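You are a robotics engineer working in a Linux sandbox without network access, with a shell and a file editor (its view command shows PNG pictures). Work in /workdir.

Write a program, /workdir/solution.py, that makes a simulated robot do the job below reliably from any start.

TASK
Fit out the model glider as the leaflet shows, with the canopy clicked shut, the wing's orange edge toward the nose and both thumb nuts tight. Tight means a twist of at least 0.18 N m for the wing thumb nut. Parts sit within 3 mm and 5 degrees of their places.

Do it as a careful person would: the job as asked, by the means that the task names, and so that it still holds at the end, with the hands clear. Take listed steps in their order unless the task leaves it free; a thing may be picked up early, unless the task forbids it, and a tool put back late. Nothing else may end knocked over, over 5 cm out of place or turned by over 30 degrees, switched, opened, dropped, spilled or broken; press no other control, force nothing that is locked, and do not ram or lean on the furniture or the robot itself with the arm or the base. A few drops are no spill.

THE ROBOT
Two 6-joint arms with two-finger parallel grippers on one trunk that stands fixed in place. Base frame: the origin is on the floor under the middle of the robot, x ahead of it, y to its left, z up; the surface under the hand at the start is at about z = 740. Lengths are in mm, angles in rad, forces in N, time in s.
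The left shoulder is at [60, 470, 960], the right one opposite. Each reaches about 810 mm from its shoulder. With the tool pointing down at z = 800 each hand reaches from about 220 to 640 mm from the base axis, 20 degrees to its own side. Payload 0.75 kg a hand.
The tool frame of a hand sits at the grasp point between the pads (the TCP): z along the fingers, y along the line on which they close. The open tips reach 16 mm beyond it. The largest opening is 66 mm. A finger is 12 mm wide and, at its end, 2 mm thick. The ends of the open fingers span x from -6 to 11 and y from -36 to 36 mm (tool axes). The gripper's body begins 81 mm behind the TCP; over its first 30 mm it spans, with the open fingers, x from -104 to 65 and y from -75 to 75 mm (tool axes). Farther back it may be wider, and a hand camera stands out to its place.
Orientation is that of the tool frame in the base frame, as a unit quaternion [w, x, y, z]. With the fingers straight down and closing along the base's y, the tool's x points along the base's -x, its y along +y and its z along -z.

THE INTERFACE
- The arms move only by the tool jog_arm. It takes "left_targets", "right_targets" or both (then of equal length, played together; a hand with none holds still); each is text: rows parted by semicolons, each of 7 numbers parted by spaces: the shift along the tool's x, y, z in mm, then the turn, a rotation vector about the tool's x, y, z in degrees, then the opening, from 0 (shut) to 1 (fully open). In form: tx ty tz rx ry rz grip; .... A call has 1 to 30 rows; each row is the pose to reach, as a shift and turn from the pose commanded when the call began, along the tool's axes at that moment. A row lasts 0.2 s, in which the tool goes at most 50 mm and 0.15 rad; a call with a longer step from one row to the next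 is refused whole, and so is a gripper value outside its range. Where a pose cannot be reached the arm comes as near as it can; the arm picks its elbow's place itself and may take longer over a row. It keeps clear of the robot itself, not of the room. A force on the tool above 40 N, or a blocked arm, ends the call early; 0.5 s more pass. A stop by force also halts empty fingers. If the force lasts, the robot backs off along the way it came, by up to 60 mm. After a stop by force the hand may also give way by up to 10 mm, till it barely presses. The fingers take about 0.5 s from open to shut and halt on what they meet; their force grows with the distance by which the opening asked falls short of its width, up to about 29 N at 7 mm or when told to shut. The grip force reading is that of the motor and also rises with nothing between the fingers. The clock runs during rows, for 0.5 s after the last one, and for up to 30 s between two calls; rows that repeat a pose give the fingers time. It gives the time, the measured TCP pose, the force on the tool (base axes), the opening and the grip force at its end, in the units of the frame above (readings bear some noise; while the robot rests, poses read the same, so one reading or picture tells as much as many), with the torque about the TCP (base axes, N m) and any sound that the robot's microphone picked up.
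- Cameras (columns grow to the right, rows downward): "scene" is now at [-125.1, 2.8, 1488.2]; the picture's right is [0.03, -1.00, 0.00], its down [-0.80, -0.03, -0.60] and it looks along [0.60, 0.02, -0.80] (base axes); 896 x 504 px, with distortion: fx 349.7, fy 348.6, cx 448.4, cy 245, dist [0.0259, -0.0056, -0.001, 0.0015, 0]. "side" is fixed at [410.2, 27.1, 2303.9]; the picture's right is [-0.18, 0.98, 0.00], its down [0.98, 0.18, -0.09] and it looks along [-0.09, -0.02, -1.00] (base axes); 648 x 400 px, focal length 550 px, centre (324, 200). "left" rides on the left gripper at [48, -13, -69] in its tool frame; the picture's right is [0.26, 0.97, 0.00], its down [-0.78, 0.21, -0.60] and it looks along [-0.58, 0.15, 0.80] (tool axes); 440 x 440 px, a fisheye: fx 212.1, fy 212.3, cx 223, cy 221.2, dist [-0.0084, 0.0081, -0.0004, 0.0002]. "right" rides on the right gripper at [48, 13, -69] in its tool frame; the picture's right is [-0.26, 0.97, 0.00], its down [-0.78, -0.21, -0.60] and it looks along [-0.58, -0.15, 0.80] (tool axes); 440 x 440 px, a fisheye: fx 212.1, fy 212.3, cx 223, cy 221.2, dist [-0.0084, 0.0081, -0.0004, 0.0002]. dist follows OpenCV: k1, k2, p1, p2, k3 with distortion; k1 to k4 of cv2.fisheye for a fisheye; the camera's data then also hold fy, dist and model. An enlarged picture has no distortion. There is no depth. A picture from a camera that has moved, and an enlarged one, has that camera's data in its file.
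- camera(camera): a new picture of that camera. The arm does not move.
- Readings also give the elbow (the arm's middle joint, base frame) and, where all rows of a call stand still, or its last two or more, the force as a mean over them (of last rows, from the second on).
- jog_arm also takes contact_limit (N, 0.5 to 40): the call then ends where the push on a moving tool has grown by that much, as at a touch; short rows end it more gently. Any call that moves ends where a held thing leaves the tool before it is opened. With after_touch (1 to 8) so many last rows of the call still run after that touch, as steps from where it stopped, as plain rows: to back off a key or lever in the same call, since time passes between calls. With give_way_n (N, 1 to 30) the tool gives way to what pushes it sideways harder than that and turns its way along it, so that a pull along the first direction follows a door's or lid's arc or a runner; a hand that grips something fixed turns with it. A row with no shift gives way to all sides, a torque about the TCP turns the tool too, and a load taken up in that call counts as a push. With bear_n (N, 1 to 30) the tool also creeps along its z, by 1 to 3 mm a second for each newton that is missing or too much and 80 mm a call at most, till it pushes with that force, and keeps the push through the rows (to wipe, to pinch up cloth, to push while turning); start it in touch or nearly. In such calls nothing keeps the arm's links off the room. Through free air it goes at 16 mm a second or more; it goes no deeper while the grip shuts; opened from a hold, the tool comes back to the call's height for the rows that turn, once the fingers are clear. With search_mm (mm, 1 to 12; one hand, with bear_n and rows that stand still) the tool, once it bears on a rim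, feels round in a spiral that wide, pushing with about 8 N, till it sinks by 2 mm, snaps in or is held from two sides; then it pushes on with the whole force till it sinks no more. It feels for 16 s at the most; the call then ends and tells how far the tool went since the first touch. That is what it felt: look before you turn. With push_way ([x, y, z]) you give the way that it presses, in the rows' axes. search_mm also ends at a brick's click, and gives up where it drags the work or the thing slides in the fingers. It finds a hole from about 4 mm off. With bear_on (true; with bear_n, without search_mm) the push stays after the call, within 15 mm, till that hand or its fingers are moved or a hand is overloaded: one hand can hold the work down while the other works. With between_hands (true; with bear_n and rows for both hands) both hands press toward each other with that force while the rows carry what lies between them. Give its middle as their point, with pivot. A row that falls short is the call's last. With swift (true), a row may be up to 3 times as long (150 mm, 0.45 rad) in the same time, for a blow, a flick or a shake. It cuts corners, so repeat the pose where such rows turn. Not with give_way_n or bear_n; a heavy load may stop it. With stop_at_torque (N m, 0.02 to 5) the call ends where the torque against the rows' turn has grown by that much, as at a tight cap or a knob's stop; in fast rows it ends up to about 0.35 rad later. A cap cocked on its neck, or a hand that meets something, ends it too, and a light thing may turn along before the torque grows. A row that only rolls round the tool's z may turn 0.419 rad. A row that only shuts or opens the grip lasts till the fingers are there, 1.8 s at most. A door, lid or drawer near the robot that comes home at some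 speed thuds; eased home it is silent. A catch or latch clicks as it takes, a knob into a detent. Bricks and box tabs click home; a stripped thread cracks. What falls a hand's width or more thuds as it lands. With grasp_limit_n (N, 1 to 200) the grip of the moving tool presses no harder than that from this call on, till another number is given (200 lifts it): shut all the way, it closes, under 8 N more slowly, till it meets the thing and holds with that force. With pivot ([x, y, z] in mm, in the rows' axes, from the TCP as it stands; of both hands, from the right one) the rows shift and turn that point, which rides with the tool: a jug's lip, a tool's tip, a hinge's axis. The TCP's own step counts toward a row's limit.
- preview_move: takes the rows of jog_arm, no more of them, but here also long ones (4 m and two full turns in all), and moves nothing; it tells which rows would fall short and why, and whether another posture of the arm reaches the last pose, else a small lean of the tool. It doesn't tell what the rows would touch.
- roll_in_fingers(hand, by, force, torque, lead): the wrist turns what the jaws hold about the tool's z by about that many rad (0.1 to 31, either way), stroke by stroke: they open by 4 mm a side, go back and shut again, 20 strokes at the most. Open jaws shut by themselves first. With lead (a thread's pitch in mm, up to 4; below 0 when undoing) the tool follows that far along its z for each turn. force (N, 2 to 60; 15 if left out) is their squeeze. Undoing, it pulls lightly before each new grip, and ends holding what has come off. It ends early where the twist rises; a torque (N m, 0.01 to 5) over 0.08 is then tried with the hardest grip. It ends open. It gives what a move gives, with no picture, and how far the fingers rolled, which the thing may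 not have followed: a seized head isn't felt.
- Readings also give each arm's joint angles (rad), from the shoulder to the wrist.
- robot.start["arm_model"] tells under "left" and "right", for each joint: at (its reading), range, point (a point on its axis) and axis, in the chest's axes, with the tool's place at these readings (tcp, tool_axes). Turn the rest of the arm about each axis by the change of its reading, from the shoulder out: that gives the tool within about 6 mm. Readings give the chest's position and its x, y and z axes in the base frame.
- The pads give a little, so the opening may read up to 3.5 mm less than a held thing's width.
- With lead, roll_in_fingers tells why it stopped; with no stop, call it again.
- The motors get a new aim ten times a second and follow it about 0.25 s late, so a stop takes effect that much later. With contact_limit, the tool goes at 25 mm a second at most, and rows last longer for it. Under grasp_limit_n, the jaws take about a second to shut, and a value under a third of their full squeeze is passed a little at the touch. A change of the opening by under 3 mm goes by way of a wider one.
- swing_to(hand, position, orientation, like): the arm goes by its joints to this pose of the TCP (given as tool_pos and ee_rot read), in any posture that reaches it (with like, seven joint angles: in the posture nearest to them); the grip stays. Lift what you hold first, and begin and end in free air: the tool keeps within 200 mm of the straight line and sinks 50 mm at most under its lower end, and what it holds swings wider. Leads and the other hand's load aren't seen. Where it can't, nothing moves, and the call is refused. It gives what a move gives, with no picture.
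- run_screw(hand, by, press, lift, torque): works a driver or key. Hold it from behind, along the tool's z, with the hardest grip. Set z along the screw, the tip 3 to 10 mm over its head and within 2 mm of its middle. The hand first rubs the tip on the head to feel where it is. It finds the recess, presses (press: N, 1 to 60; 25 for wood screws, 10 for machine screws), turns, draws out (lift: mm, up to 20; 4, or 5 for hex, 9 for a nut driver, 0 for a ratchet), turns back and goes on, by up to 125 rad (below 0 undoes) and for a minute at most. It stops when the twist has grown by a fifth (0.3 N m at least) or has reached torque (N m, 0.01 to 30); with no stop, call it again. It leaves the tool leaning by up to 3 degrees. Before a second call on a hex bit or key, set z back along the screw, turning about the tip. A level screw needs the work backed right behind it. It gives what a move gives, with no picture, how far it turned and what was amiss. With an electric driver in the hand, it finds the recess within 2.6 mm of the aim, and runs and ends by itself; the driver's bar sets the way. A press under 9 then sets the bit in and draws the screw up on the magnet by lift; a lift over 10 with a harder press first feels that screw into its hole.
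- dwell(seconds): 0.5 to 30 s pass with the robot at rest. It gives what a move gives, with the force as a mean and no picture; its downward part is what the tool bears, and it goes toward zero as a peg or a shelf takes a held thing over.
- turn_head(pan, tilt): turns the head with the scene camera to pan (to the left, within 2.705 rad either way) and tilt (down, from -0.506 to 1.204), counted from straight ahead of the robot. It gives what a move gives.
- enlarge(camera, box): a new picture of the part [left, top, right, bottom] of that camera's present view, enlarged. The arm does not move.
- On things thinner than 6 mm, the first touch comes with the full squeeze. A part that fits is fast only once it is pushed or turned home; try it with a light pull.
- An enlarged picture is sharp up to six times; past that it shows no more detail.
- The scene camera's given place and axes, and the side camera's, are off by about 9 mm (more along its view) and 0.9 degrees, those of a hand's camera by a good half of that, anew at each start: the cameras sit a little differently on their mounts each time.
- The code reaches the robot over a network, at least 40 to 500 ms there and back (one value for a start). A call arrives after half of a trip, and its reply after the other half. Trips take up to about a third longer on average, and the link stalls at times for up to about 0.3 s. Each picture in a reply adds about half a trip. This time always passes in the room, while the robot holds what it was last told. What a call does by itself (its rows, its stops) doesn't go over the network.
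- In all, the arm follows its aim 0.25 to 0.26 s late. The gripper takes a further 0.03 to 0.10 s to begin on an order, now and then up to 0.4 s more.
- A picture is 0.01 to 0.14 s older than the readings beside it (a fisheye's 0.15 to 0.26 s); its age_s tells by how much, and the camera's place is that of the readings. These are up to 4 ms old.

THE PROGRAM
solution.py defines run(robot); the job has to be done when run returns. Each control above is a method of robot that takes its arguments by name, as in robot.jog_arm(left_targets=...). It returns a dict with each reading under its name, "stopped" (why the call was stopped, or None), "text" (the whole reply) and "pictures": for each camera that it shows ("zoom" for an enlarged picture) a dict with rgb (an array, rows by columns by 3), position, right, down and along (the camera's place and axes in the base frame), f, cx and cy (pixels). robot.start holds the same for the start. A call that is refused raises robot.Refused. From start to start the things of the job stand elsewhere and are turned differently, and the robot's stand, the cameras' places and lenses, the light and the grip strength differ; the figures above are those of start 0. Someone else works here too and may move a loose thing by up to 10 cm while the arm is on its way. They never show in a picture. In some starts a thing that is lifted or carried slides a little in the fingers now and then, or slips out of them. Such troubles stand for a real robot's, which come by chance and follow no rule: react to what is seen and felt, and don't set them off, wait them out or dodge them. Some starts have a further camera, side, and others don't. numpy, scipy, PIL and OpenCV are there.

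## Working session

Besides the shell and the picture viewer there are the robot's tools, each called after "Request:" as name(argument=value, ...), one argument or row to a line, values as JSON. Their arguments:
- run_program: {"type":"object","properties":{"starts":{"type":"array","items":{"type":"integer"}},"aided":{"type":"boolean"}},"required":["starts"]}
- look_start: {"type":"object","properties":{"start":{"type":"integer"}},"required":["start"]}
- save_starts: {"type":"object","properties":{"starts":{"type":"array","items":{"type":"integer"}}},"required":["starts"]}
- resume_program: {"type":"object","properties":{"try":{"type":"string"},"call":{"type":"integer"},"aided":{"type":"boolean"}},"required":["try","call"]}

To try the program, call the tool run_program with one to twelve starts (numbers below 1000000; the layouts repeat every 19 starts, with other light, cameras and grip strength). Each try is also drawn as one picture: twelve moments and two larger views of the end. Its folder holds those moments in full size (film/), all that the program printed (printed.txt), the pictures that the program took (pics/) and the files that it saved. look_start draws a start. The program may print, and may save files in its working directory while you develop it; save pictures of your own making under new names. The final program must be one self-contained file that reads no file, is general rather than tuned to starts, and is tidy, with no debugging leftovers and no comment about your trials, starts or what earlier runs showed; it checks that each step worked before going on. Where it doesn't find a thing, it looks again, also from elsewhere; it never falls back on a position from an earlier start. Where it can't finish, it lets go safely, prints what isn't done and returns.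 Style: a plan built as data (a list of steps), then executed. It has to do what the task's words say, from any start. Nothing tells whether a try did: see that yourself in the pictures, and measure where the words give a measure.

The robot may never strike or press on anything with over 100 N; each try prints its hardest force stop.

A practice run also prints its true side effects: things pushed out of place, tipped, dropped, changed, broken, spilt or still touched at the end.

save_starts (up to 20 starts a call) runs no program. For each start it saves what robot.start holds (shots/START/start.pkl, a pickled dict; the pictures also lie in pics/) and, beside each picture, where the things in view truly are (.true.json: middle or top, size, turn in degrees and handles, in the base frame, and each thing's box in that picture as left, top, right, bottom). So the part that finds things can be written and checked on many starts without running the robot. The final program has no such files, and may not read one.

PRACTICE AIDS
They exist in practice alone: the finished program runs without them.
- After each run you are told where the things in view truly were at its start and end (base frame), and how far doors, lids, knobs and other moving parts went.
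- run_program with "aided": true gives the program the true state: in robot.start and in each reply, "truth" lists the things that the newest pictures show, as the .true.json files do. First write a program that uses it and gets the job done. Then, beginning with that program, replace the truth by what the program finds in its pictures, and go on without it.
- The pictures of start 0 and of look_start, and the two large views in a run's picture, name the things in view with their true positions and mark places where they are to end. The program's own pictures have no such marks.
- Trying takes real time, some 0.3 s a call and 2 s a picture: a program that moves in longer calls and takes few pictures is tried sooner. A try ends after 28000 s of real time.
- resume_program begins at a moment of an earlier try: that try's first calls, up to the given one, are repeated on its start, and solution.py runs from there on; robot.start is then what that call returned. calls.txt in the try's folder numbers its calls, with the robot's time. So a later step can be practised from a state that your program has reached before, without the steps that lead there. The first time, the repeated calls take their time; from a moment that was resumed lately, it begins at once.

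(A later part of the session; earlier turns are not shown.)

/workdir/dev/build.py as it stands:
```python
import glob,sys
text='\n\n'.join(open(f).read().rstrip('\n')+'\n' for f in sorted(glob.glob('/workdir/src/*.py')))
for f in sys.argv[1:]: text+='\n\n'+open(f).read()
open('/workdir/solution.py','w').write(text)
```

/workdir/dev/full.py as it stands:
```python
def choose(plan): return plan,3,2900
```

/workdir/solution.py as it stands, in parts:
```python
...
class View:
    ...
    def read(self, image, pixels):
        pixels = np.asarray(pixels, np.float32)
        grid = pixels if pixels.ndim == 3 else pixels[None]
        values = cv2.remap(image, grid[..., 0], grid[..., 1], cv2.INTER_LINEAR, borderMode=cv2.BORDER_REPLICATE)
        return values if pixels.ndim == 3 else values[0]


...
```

```bash
cd /workdir; cat src/d_arm.py; cat src/h_routes.py
```

```text
# ---------------------------------------------------------------- arms

UPPER_ARM = np.array([59.55, 0, 300])
FOREARM = 300.0
WRIST_TO_TCP = 199.7
SHOULDER = {"left": np.array([60, 470, 960.0]), "right": np.array([60, -470, 960.0])}
JOINT_SIGNS = {"left": np.array([-1, 1, 1, -1, 1, -1]), "right": np.ones(6)}
# The elbow is kept bent and the wrist away from its singular posture, inside the joints' true ranges.
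JOINT_LOW = np.array([-1.3, -1.0, 0.5, -1.9, 0.35, -2.95])
JOINT_HIGH = np.array([1.7, 1.15, 2.55, 1.9, 2.12, 2.95])
# How far a joint sags, how far it trails a slow command because of friction, and how its moves scatter.
SAG = np.array([0, 20, 10, 0, 0, 0]) / 1000
TRAIL = np.array([5.5, 12, 6.5, 2, 1.5, 4]) / 1000
SCATTER = np.array([1.4, 2, 2.8, 1.8, 2.2, 2.5]) / 1000
# Joints that keep still best when their command is in the middle of the friction's dead band.
CENTRED = np.array([True, False, True, False, False, False])
JOINT_SETS = np.array(list(itertools.product((0, 1), repeat=6)))
FULL_GAP = 66.0
# The most that friction adds to the reading of a twist about the fingers, in N m.
ROLL_FRICTION = 0.2


def spin(axis, angles):
    """Rotations about the y (1) or z (2) axis by an array of angles."""
    R = np.zeros(np.shape(angles) + (3, 3))
    i, j = (axis + 1) % 3, (axis + 2) % 3
    R[..., axis, axis] = 1
    R[..., i, i] = R[..., j, j] = np.cos(angles)
    R[..., j, i] = np.sin(angles)
    R[..., i, j] = -R[..., j, i]
    return R


def forward(side, joints):
    """TCP poses and elbow places in the base frame, for one set of joint angles or for many."""
    q = np.moveaxis(joints * JOINT_SIGNS[side], -1, 0)
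    upper = spin(2, q[0]) @ spin(1, q[1])
    fore = upper @ spin(1, q[2])
    elbow = SHOULDER[side] + upper @ UPPER_ARM
    T = np.zeros(q.shape[1:] + (4, 4))
    T[..., :3, :3] = fore @ spin(2, q[3]) @ spin(1, q[4]) @ spin(2, q[5])
    T[..., :3, 3] = elbow + FOREARM * fore[..., 2] + WRIST_TO_TCP * T[..., :3, 2]
    T[..., 3, 3] = 1
    return T, elbow


def backward(side, T):
    """Joint angles for TCP poses in the base frame. For poses out of reach the arm points at them."""
    x, y, z = np.moveaxis(T[..., :3, 3] - WRIST_TO_TCP * T[..., :3, 2] - SHOULDER[side], -1, 0)
    length, lead = np.linalg.norm(UPPER_ARM), np.arctan2(UPPER_ARM[0], UPPER_ARM[2])
    bend = np.arccos(np.clip((x * x + y * y + z * z - length ** 2 - FOREARM ** 2) / (2 * length * FOREARM), -1, 0.98))
    waist = np.arctan2(y, x)
    lift = np.arctan2(np.hypot(x, y), z) - np.arctan2(FOREARM * np.sin(bend), length + FOREARM * np.cos(bend))
    M = np.swapaxes(spin(2, waist) @ spin(1, lift + bend), -1, -2) @ T[..., :3, :3]
    wrist = np.arctan2(M[..., 1, 2], M[..., 0, 2]), np.arccos(np.clip(M[..., 2, 2], -1, 1)), np.arctan2(M[..., 2, 1], -M[..., 2, 0])
    return np.stack([waist, lift - lead, bend + lead, *wrist], -1) * JOINT_SIGNS[side]


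def joint_room(joints):
    """How far, in rad, joint angles stay from the nearest limit."""
    return np.minimum(joints - JOINT_LOW, JOINT_HIGH - joints).min(-1)


def screw(twist):
    return pose(rotation(twist[3:]), twist[:3])


class Calibration:
    """A Kalman filter over what stands between an arm's readings and its true pose in the kit frame.

    The state holds the base's error, the joints' offsets, their play at the present posture and the
    error of the camera's mount.
    """
    BASE, OFFSETS, PLAY, MOUNT = (slice(k, k + 6) for k in range(0, 24, 6))
    PLAY_SPREAD = np.array([1.2, 1.5, 2, 3, 3, 3]) / 1000

    def __init__(self, side, base, mount):
        self.side, self.first_base, self.mount = side, base, mount
        self.state = np.zeros(24)
        self.covariance = np.diag(np.r_[16, 16, 5, np.array([0.4, 0.4, 1.2, 1, 1.2, 1.2, 2.5, 2.5, 2.5]) * DEG,
                                        self.PLAY_SPREAD, 0.3, 0.3, 0.4, np.full(3, 0.35 * DEG)] ** 2)

    def base(self):
        return screw(self.state[self.BASE]) @ self.first_base

    def offsets(self):
        return self.state[self.OFFSETS] + self.state[self.PLAY]

    def hand(self, joints):
        return self.base() @ forward(self.side, joints + self.offsets())[0] @ TIP

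    def joints(self, T):
        return backward(self.side, inverse(self.base()) @ T @ inverse(TIP)) - self.offsets()

    def camera_in_hand(self):
        return screw(self.state[self.MOUNT]) @ self.mount

    def camera(self, joints):
        return self.hand(joints) @ self.camera_in_hand()

    def slopes(self, joints):
        here, state, columns = self.camera(joints), self.state, []
        for step in np.eye(24) * 1e-5:
            self.state = state + step
            columns.append(twist_between(here, self.camera(joints)) / 1e-5)
        self.state = state
        return np.array(columns).T

    def doubt(self, joints):
        """The covariance of the camera's pose."""
        J = self.slopes(joints)
        return J @ self.covariance @ J.T

    def moved(self, distance):
        """The play of the joints is drawn anew as they move by so many rad."""
        kept = np.ones(24)
        kept[self.PLAY] = np.exp(-0.03 - distance / 0.3)
        self.state = self.state * kept
        self.covariance = self.covariance * np.outer(kept, kept)
        self.covariance[self.PLAY, self.PLAY] += np.diag(self.PLAY_SPREAD ** 2 * (1 - kept[self.PLAY] ** 2))

    def learn(self, joints, camera, covariance):
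        """Takes in where the camera was seen to be, as a fit that began from this filter's belief."""
        change = twist_between(self.camera(joints), camera)
        self.covariance = self.covariance * max(1, (4 + change @ np.linalg.solve(self.doubt(joints), change)) / 10)
        for _ in range(2):
            J = self.slopes(joints)
            gain = self.covariance @ J.T @ np.linalg.inv(J @ self.covariance @ J.T)
            self.state = self.state + gain @ twist_between(self.camera(joints), camera)
        self.covariance = self.covariance - gain @ (J @ self.covariance @ J.T - covariance) @ gain.T


class Trouble(Exception):
    """Something went otherwise than planned."""


class Hand:
    """One arm with its gripper. Joint angles are as read; poses are true ones in the kit frame.

    The arm takes only moves relative to its last command, so the hand keeps a belief about that
    command, its aim, and corrects it whenever the readings show how far the joints trail.
    """

    def __init__(self, robot, side, sounds):
        self.robot, self.side, self.sounds = robot, side, sounds
        self.calibration = None
        self.holding = self.hold = None
        self.hold_support = self.held_gap = 0.0
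        self.idle_twists = [ROLL_FRICTION] * 2
        self.take_readings(robot.start)
        self.given_mount = inverse(self.read_pose) @ View(robot.start["pictures"][side]).given
        self.set_lead(np.zeros(6))
        self.opening = FULL_GAP

    def take_readings(self, reply):
        def reading(name):
            return np.array(reply[f"{self.side}_{name}"], float)
        self.read_pose = pose(Rotation.from_quat(np.roll(reading("ee_rot"), -1)).as_matrix(), reading("tool_pos"))
        self.joints = np.delete(reading("joint angles"), 2)
        self.joints[:3] = backward(self.side, pose(forward(self.side, self.joints)[0], self.read_pose[:3, 3]))[:3]
        self.gap = float(reading("finger_gap"))
        self.force = reading("mean force" if f"{self.side}_mean force" in reply else "wrist_force")
        self.torque = reading("wrist_torque")

    def pose(self):
        return self.calibration.hand(self.joints)

    def held_pose(self):
        return self.pose() @ self.hold

    def as_read(self, way):
        """A direction of the kit frame in the base axes of the readings."""
        return self.read_pose[:3, :3] @ self.pose()[:3, :3].T @ way

    def resistance(self, way):
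        """The force that the hand meets along a direction."""
        return float(-self.force @ self.as_read(way))

    def twist(self, axis):
        """The torque about an axis that the hand meets when it turns clockwise."""
        return float(self.torque @ self.as_read(axis))

    def lead(self):
        return backward(self.side, self.aim) + SAG - self.joints

    def set_lead(self, lead):
        self.aim = forward(self.side, self.joints - SAG + lead)[0]

    def note_trailing(self, planned, moved):
        """Corrects the aim after a move in free air, where the joints that moved trail as planned."""
        lead, followed = self.lead(), moved * np.sign(planned) > 0.0015
        expected = np.where(followed, planned, np.clip(lead, -TRAIL, TRAIL))
        trust = np.minimum(np.where(followed, 0.3, 0.6) + np.abs(moved).max() / 0.15, 1)
        self.set_lead(lead + trust * (expected - lead))

    def jog(self, aims, **options):
        """Makes one call with a row for each commanded TCP pose. Returns why it was stopped, if it was."""
        rows = [np.r_[D[:3, 3], rotvec(D) / DEG, self.opening / FULL_GAP] for D in inverse(self.aim) @ aims]
        text = "; ".join(" ".join(f"{value:.3f}" for value in row) for row in rows)
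        reply = self.robot.jog_arm(**{f"{self.side}_targets": text}, **options)
        before, self.aim = self.joints, self.aim @ screw(np.r_[rows[-1][:3], rows[-1][3:6] * DEG])
        self.take_readings(reply)
        self.calibration.moved(np.abs(self.joints - before))
        self.sounds += re.findall(r"\w+", str(reply.get("heard", "")))
        if reply["stopped"] or "bear_n" in options:
            self.set_lead(np.zeros(6))
        return reply["stopped"]

    def command(self, aims, opening=None, rest=0, **options):
        """Plays commanded TCP poses as rows. The grip changes with the first of them."""
        self.opening = self.opening if opening is None else float(np.clip(opening, 0, FULL_GAP))
        aims = list(aims) + [aims[-1]] * rest
        for first in range(0, len(aims), 30):
            stopped = self.jog(aims[first:first + 30], **options)
            if stopped:
                return stopped
        return None

    def rows_through(self, commands, step):
        """Evenly spaced poses along a path of joint angles, none too far from the one before."""
        marks = np.linspace(0, len(commands) - 1, 20 * (len(commands) - 1) + 1)
        fine = np.stack([np.interp(marks, np.arange(len(commands)), q) for q in np.transpose(commands)], 1)
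        T = forward(self.side, fine)[0]
        turns = np.linalg.norm(np.diff(T[:, :3, :3], axis=0), axis=(1, 2)) / np.sqrt(2)
        shifts = np.linalg.norm(np.diff(T[:, :3, 3], axis=0), axis=1)
        effort = np.r_[0, np.cumsum(np.maximum(shifts / step, turns / min(step / 50, 0.135)))]
        rows = np.linspace(0, effort[-1], int(effort[-1]) + 2)[1:]
        return list(forward(self.side, np.stack([np.interp(rows, effort, q) for q in fine.T], 1))[0])

    def follow(self, *legs, step=45.0, free=True, **options):
        """Goes along paths of joint angles, leading each joint by what it sags and trails."""
        rows, before, commands = [], self.joints, [backward(self.side, self.aim)]
        lead = np.clip(self.lead(), -TRAIL, TRAIL)
        for leg in legs:
            commands = commands[-1:]
            for after in leg:
                lead = np.where(np.abs(after - before) > 0.002, np.sign(after - before) * TRAIL * (1 if step < 10 else 0.8), lead)
                commands += [before + 0.1 * (after - before) - SAG + lead, after - SAG + lead]
                before = after
            rows += self.rows_through(commands, step)
        start = self.joints
        stopped = self.command(rows, **options)
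        if free and not stopped:
            moved = np.abs(self.joints - start)
            self.note_trailing(lead, np.sign(lead) * moved * (moved > 0.004))
        return stopped

    def trace(self, path, step, **options):
        """Moves the command just as a path of joint angles moves, so that joints with little to do stay still."""
        return self.command(self.rows_through(backward(self.side, self.aim) + path - path[0], step), **options)

    def line(self, start, end):
        """Joint angles along a straight line."""
        twist = twist_between(start, end)
        count = int(max(np.linalg.norm(twist[:3]) / 20, np.linalg.norm(twist[3:]) / 0.1)) + 1
        return self.calibration.joints(np.array([nudge(start, twist * (k + 1) / count) for k in range(count)]))

    def go(self, *targets, **options):
        legs = [self.line(a, b) for a, b in zip((self.pose(),) + targets, targets)]
        if joint_room(np.vstack(legs)).min() < -0.25:
            raise Trouble(f"the {self.side} hand can't reach that far")
        return self.follow(*legs, **options)

    def miss(self, target, way):
        """The twist to a target, weighted by what matters on a move along the way, and the weights."""
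        along = np.outer(way, way)
        weights = block_diag(np.eye(3) - 0.6 * along, (0.4 * np.eye(3) + 0.3 * along) / DEG)
        return weights @ twist_between(self.pose(), target), weights

    def creep(self, target, way=Z, free=True):
        """A small exact move. Joints whose scatter would do more harm than good stay still. Tells whether any moved."""
        miss, weights = self.miss(target, way)
        here, lead = self.pose(), self.lead()
        J = weights @ np.array([twist_between(here, T) for T in self.calibration.hand(self.joints + 1e-5 * np.eye(6))]).T / 1e-5
        changes = np.linalg.pinv(J * JOINT_SETS[:, None]) @ miss * JOINT_SETS
        doubts = (0.7 * SCATTER + 0.06 * np.abs(np.sign(changes) * TRAIL - lead) + 0.04 * np.abs(changes)) * JOINT_SETS
        change = changes[(((changes @ J.T - miss) ** 2).sum(1) + ((doubts * np.linalg.norm(J, axis=0)) ** 2).sum(1)).argmin()]
        if not change.any():
            return False
        start, lead = self.joints, np.where(change, np.sign(change) * TRAIL, lead * ~CENTRED)
        commands = [backward(self.side, self.aim), start + 0.2 * change - SAG + lead, start + change - SAG + lead]
        if not self.command(self.rows_through(commands, 3 if free else 2), rest=1 if free else 2) and free:
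            self.note_trailing(lead, (self.joints - start) * (change != 0))
        return True

    def settle(self, target, way=Z, within=0.8, tries=3):
        """Creeps on till the readings put the hand at the target."""
        for _ in range(tries):
            if np.linalg.norm(self.miss(target, way)[0]) < within or not self.creep(target, way):
                break

    def push(self, way, distance, **options):
        """Moves the command on along a direction, whatever the hand meets."""
        steps = np.linspace(0, distance, int(abs(distance) / 2) + 2)[1:]
        return self.command([shift(self.as_read(way) * s) @ self.aim for s in steps], rest=2, **options)

    def wring(self, point, axis, angle):
        """Turns the command on clockwise about an axis through a point, whatever the hand meets."""
        centre = apply(self.aim @ TIP @ inverse(self.pose()), point)
        return self.command([shift(centre) @ turn(self.as_read(axis), -angle) @ shift(-centre) @ self.aim], rest=2)

    def seek(self, way, width):
        """Presses along a direction and feels round for an opening."""
        own_way = self.pose()[:3, :3].T @ way
        if not self.command([self.aim], rest=2, bear_n=5, search_mm=width, push_way=own_way.round(4).tolist()):
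            # A search that runs out leaves the command far from the hand. Any stop brings it back.
            self.push(way, 12, contact_limit=0.5)

    def relax(self):
        """Takes the load off a hand that leans on something, without moving it."""
        self.command(self.rows_through([backward(self.side, self.aim), self.joints - SAG], 4), rest=1)

    def grip(self, opening, **options):
        return self.command([self.aim], opening=opening, **options)
# ---------------------------------------------------------------- choosing grasps and paths

PARK = np.array([0.0, -0.25, 1.85, 0.0, 1.5, 0.0])
HOVER = 40.0
LAST_RESORT = 30
ATTITUDES = np.array([turn(Z, yaw) @ turn(Y, np.pi + lean) for yaw in np.arange(0, 360, 15) * DEG for lean in np.arange(-45, 46, 7.5) * DEG])

SIGHT_LINE = np.linspace((22, 0, -62), (44, 0, -124), 6)

Route = namedtuple("Route", "cost hand grasp pick staging")


def strain(hand, poses):
    """What it costs to work at each hand pose; infinite where the hand can't get there from above."""
    joints = hand.calibration.joints(poses)
    room = np.minimum(joint_room(joints), joint_room(hand.calibration.joints(raised(poses, HOVER))) + 0.06)
    tilt = np.arccos(np.clip(-poses[:, 2, 2], -1, 1))
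    camera_height = poses[:, 2, :3] @ unit(hand.calibration.mount[:3, 3])
    cost = ((tilt / (50 * DEG)) ** 2 + 1.5 * np.clip((1.1 - joints[:, 2]) / 0.6, 0, None) ** 2
            + np.clip(1 - room / 0.25, 0, None) ** 2 + 2 * np.clip(0.7 - camera_height, 0, None) + 8 * poses[:, 2, 1] ** 2)
    return np.where(room > 0.02, cost, np.inf)


def working_cost(hand, poses, gaps, relief, lean=27 * DEG):
    """As strain, but also counting how near the hand comes to other things."""
    cost = np.full(len(poses), np.inf)
    open_ones = np.flatnonzero((poses[:, 2, 2] < -0.3) & (np.abs(poses[:, 2, 1]) < np.sin(lean)))
    cost[open_ones] = strain(hand, poses[open_ones])
    open_ones = np.flatnonzero(np.isfinite(cost))
    for batch in np.array_split(open_ones, len(open_ones) // 2000 + 1):
        room = relief.clearance(poses[batch], gaps)
        hidden = relief.above(poses[batch], SIGHT_LINE, 2) < 0
        cost[batch] += np.where(room > 0.5, np.clip(1 - room / 6, 0, None) + hidden, np.inf)
    return cost


def grasp_costs(hand, kind, poses, relief, spare, lean=27 * DEG):
    """Costs of holding a part at each pose, by grasp and symmetry, and the hand's poses for them."""
    hands = poses[:, None, None] @ (kind.symmetries @ np.array([g.hand for g in kind.grasps])[:, None])
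    widths = np.array([g.width for g in kind.grasps])
    cost = np.zeros(hands.shape[:3])
    for width in np.unique(widths):
        some = hands[:, widths == width]
        gaps = width, min(width + spare, FULL_GAP)
        cost[:, widths == width] = working_cost(hand, some.reshape(-1, 4, 4), gaps, relief, lean).reshape(some.shape[:3])
    return cost + np.array([g.cost for g in kind.grasps])[:, None] / 2, hands


def pick_cost(world, part, relief):
    return min(grasp_costs(hand, part.kind, part.T[None], relief, 10)[0].min() for hand in world.hands.values())


def free_spots(kind, relief):
    """Spots that are spread over the board and have room for a part."""
    spots = np.mgrid[-110:111:20, -400:401:20].reshape(2, -1).T.astype(float)
    ring = lathe([(0, r) for r in np.linspace(0, kind.radius + 22, 6)], sides=24)
    spots = spots[relief.above(np.array([shift(x, y, 0) for x, y in spots]), ring, 1) > -0.5]
    spots = spots[(np.abs(spots) < BOARD_HALF - min(kind.radius, 20) - 5).all(1)]
    chosen = list(spots[np.argsort(np.linalg.norm(spots - (-110, 0), axis=1))[:1]])
    while 0 < len(chosen) < 12:
        apart = np.linalg.norm(spots[:, None] - chosen, axis=2).min(1)
        chosen.append(spots[(apart / (200 + np.linalg.norm(spots - (-110, 0), axis=1))).argmax()])
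    return chosen


def staging_poses(kind, relief):
    """Poses in which a part can be set down on the board, and the cost of each."""
    options = [(kind.resting(up, yaw, x, y, 0.0), cost) for x, y in free_spots(kind, relief) for up, cost in kind.rests
               for yaw in ([0] if kind.round and abs(up[2]) == 1 else np.arange(0, 360, 22.5) * DEG)]
    return np.array([T for T, _ in options]).reshape(-1, 4, 4), np.array([cost for _, cost in options])


def poses_as_held(hand, relief):
    """Poses in which the held part is just over the board, however it lies in the fingers."""
    kind = hand.holding.kind
    return np.array([kind.resting(-hand.hold[2, :3], yaw, x, y, floor) for x, y in free_spots(kind, relief)
                     for yaw in np.arange(0, 360, 90) * DEG for floor in (0, 6)]).reshape(-1, 4, 4)


def plan_route(world, part, goals, surcharges=(0, 0)):
    """The first move of the cheapest way to one of the goals, setting the part down on the way if need be.

    The surcharges are what it costs besides to do the last move with each hand.
    """
    relief, kind, hands = world.relief(part), part.kind, list(world.hands.values())
    picks, poses = zip(*(grasp_costs(hand, kind, part.T[None], relief, 10) for hand in hands))
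    picks = np.array(picks)[:, 0]
    direct = np.array([grasp_costs(hand, kind, goals, relief, 6)[0].min((0, 2)) + more for hand, more in zip(hands, surcharges)])
    onward, stages = direct, None
    if (picks.min(2) + direct).min() > 5:
        stages, extra = staging_poses(kind, relief)
        there = np.array([grasp_costs(hand, kind, stages, relief, 14, 5 * DEG)[0].min(2) for hand in hands])
        for _ in range(3):
            via = there + (3 + extra + (there + onward[:, None]).min((0, 2)))[:, None]
            onward = np.minimum(direct, via.min(1, initial=np.inf))
    # As a last resort the part is moved anyhow, to where it may lie better.
    total = picks + np.minimum(onward, LAST_RESORT + direct.min())[..., None]
    h, g, s = np.unravel_index(total.argmin(), total.shape)
    if not np.isfinite(total[h, g, s]):
        return None
    staging = None if direct[h, g] <= onward[h, g] else stages[via[h, :, g].argmin()]
    return Route(total[h, g, s], hands[h], kind.grasps[g], poses[h][0, g, s], staging)


def plan_place(hand, goals, costs, relief):
    """Of the poses that look like one of the goals, the best for the part as it is held, or None."""
    options = (goals[:, None] @ hand.holding.kind.symmetries).reshape(-1, 4, 4)
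    cost = working_cost(hand, options @ inverse(hand.hold), (hand.gap, min(hand.gap + 5, FULL_GAP)), relief)
    cost += np.repeat(np.broadcast_to(costs, len(goals)), len(hand.holding.kind.symmetries))
    if not np.isfinite(cost).any():
        return None
    return options[(cost - 0.1 * np.einsum("nij,ij->n", options[:, :3, :3], hand.held_pose()[:3, :3])).argmin()]


def widest_opening(relief, T, width):
    """How far fingers at a pose may open round a thing without touching others."""
    openings = np.minimum(width + np.array([22, 16, 10]), FULL_GAP)
    return next((gap for gap in openings if relief.clearance(T[None], gap)[0] > 1), openings[-1])


def bulk(hand, poses):
    """For each pose, points on the outside of the hand and its forearm."""
    points = np.vstack([BODY_SKIN[::2], SHANK_SKIN[::4], SHANK_SKIN[::4] * (1, -1, 1)])
    elbows = apply(hand.calibration.base(), forward(hand.side, hand.calibration.joints(poses))[1])
    forearms = np.linspace(poses[:, :3, 3] - (WRIST_TO_TCP + TIP[2, 3]) * poses[:, :3, 2], elbows, 10, axis=1)
    return np.hstack([points @ np.swapaxes(poses[:, :3, :3], 1, 2) + poses[:, None, :3, 3]]
                     + [forearms + 30 * side * axis for axis in (X, Y, Z) for side in (-1, 1)])


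def crowding(hand, poses, other, others_poses):
    """What it costs a hand to be at each pose while the other one goes through its own poses."""
    apart = KDTree(bulk(other, others_poses).reshape(-1, 3)).query(bulk(hand, poses), distance_upper_bound=100)[0].min(1)
    return np.where(apart > 25, 3 * np.clip(1 - apart / 100, 0, None), np.inf)


def travel(world, hand, target, relief=None, **options):
    """Takes a hand up, across clear of everything, and down to the target."""
    relief, start, calibration = relief or world.relief(), hand.pose(), hand.calibration
    gaps = hand.gap, options.get("opening", hand.gap)
    lowest, highest = sorted((start[2, 3], target[2, 3]))
    for height in np.arange(max(lowest, 60), highest + 250, 20):
        ends = [raised(T, max(height - T[2, 3], 0)) for T in (start, target)]
        first, last = (np.clip(calibration.joints(T), JOINT_LOW - 0.1, JOINT_HIGH + 0.05) for T in ends)
        across = np.linspace(first, last, 4 + int(np.abs(last - first).max() / 0.05))
        poses = calibration.hand(across)
        room = relief.clearance(poses, gaps).min()
        if hand.holding:
            room = min(room, relief.above(poses @ hand.hold, hand.holding.kind.skin, 2).min())
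        if room > 18:
            break
    legs = [hand.line(start, poses[0]), across, hand.line(poses[-1], target)]
    moving = [leg for leg, before in zip(legs, (hand.joints, first, last)) if np.abs(leg[-1] - before).max() > 0.004]
    if hand.follow(*(moving or legs[-1:]), step=32 if hand.holding else 45, **options):
        raise Trouble(f"the {hand.side} hand was stopped on its way")


def park(world, hand):
    if np.abs(hand.joints - PARK).max() > 0.15:
        travel(world, hand, hand.calibration.hand(PARK))


def make_way_for(world, hand):
    for other in world.hands.values():
        if other is not hand:
            park(world, other)
```

```bash
cd /workdir; python3 dev/build.py dev/harness.py dev/wrap.py dev/full.py; python3 -c "import ast;ast.parse(open('solution.py').read())"; cat dev/mock.py | head -80; ls runs 2>/dev/null | tail -5; ls
```

```text
# dry run: ideal arm, flat rendered pictures, no contact
import sys,os,pickle; sys.path.insert(0,'/workdir'); K=int(sys.argv[1]); os.makedirs(f'/tmp/mock_start{K}',exist_ok=True); os.chdir(f'/tmp/mock_start{K}'); os.system('rm -rf log.txt ck')
from solution import *
import solution
class Mock:
    class Refused(Exception): pass
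    def __init__(s):
        s.start=pickle.load(open(f'/workdir/shots/{K%19}/start.pkl','rb')); s.t=0; s.h={k:Hand(s,k,[]) for k in('left','right')}
        s.aim={k:h.aim for k,h in s.h.items()}; s.gap=dict(left=66.,right=66.); s.mount={k:inverse(h.read_pose)@View(s.start['pictures'][k]).given for k,h in s.h.items()}
        s.base=shift(-true_board(K)); s.parts=true_parts(K)+[Part(k,T) for k,T in HOLDERS.items()]; s.held={}; s.k=0; s.fus=Body(FUSELAGE,shift(10,0,0))
        for p in s.parts:
            if getattr(p,'tilt',0)>45: p.T=p.kind.resting(-Z if p.tilt>150 else Y if p.name=='sensor' else X,0.4,*p.middle()[:2],0 if (np.abs(p.middle()[:2])<BOARD_HALF).all() else -12)
        if os.environ.get('NUT'): [p for p in s.parts if p.name=='nut'][0].T=s.fus.T@NUT_SEATS[0].T@shift(0,0,5); [p for p in s.parts if p.name=='wing'][0].T=s.fus.T@WING_SEAT.T; s.k=0
    def T(s,k): return forward(k,backward(k,s.aim[k])+SAG)[0]
    def H(s,k): return s.base@s.T(k)@TIP
    def reply(s):
        r=dict(stopped=None,heard='snap',text='t: 0',t=s.t,pictures={})
        for k in s.h: T=s.T(k); r.update({k+'_tool_pos':T[:3,3],k+'_ee_rot':np.roll(Rotation.from_matrix(T[:3,:3]).as_quat(),1),k+'_joint angles':np.insert(backward(k,T),2,0),k+'_finger_gap':s.gap[k],k+'_wrist_force':[0,0,0],k+'_wrist_torque':[0,0,0]})
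        if getattr(s,'k',0)>4: r.update(left_wrist_torque=[0,0,.5],right_wrist_torque=[0,0,.5])
        return r
    def jog_arm(s,**k):
        for h in s.h:
            if h+'_targets' in k:
                rows=np.array([r.split() for r in k[h+'_targets'].split(';')],float); assert len(rows)<=30
                D=[np.eye(4)]+[screw(np.r_[r[:3],r[3:6]*DEG]) for r in rows]
                for a,b in zip(D,D[1:]): d=twist_between(a,b); assert np.linalg.norm(d[:3])<=50 and np.linalg.norm(d[3:5])<=.15 and np.linalg.norm(d[3:])<=.419,d
                want=rows[-1,6]*66; width=0
                if h in s.held and want>s.gap[h]:
                    for q,_ in s.held[h][0]:
                        for seat in BLOCK_SEATS+[CANOPY_SEAT,NOSE_SEAT,TAILPLANE_SEAT,FIN_SEAT,WING_SEAT]+NUT_SEATS+SENSOR_SEATS:
                            G=s.fus.T@seat.T
                            if q is not s.fus and len(s.held[h][0])==1 and seat.name==q.name and np.linalg.norm(apply(q.T,q.kind.centre)-apply(G,q.kind.centre))<20:
                                q.out=max(getattr(q,'out',6.5)-1.3,0) if q.name=='nut' else 0; q.T=G@shift(0,0,q.out)
                    del s.held[h]; s.k=0
                if h not in s.held and want<1 and s.gap[h]>5:
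                    for p in s.parts+[s.fus]:
                        ys=[y for y in np.arange(-33,33,.5) if p.shape.depth_inside(apply(inverse(p.T)@s.H(h),[(0,y,-1.0)]),0.01)>0]
                        if ys: s.held[h]=([(q,inverse(s.H(h))@q.T) for q in ([p] if p is not s.fus else [s.fus]+[q for q in s.parts if q.T[2,3]>50])],np.ptp(ys)); break
                s.aim[h]=s.aim[h]@D[-1]; s.gap[h]=s.held[h][1] if h in s.held else want; s.t+=.2*len(rows)+.7
                if h in s.held:
                    for q,D in s.held[h][0]: q.T=s.H(h)@D
        r=s.reply()
        if 'stop_at_torque' in k:
            s.k=5*any(getattr(q,'out',9)<1.3 for v in s.held.values() for q,_ in v[0])
            if s.k>4: r['stopped']='torque'; r.update(left_wrist_torque=[0,0,.5],right_wrist_torque=[0,0,.5])
        return r
    def render(s,p):
        v=View(p); v.T=s.base@v.given; g=np.mgrid[0:440,0:440][::-1].reshape(2,-1).T
        bodies=[Body(TABLE,np.eye(4)),Body(BOARD,np.eye(4)),s.fus]+s.parts+[Body(finger_pair(s.gap[k],FINGER,*KNUCKLE),s.H(k)) for k in s.h]
        h=cast(v.T[:3,3],v.rays(g),bodies); c=np.where(np.isnan(h.colour),np.where(h.body[:,None]<0,90,120),h.colour)*(0.75+0.25*(h.normal@unit(np.array([-.3,.2,1]))))[:,None]
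        p['rgb']=cv2.GaussianBlur(c.reshape(440,440,3).astype(np.float32),(0,0),.8).clip(0,255).astype(np.uint8); return p
    def pic(s,camera):
        p=dict(s.start['pictures'][camera])
        if camera in s.h: T=s.T(camera)@s.mount[camera]; p.update(position=T[:3,3],right=T[:3,0],down=T[:3,1],along=T[:3,2])
        return p
    def camera(s,camera): p=s.pic(camera); return dict(stopped=None,text='',pictures={camera:s.render(p) if camera in s.h else p})
    def enlarge(s,camera,box):
        p=s.pic(camera)
        if camera in s.h:
            v=View(p); v.T=np.eye(4); r=v.rays(np.array(box).reshape(2,2)); r=r[:,:2]/r[:,2:]; f=440/np.ptp(r,axis=0).max(); c=220-f*r.mean(0)
            p={k:p[k] for k in('rgb','position','right','down','along')}; p.update(f=f,cx=c[0],cy=c[1]); p=s.render(p)
        return dict(stopped=None,text='',pictures={'zoom':p})
    def __getattr__(s,n): return lambda **k:s.reply()
run(Mock())
018_start68
018_start70
018_start71
018_start73
018_start74
dev
pics
runs
shots
solution.py
src
start0
w
```

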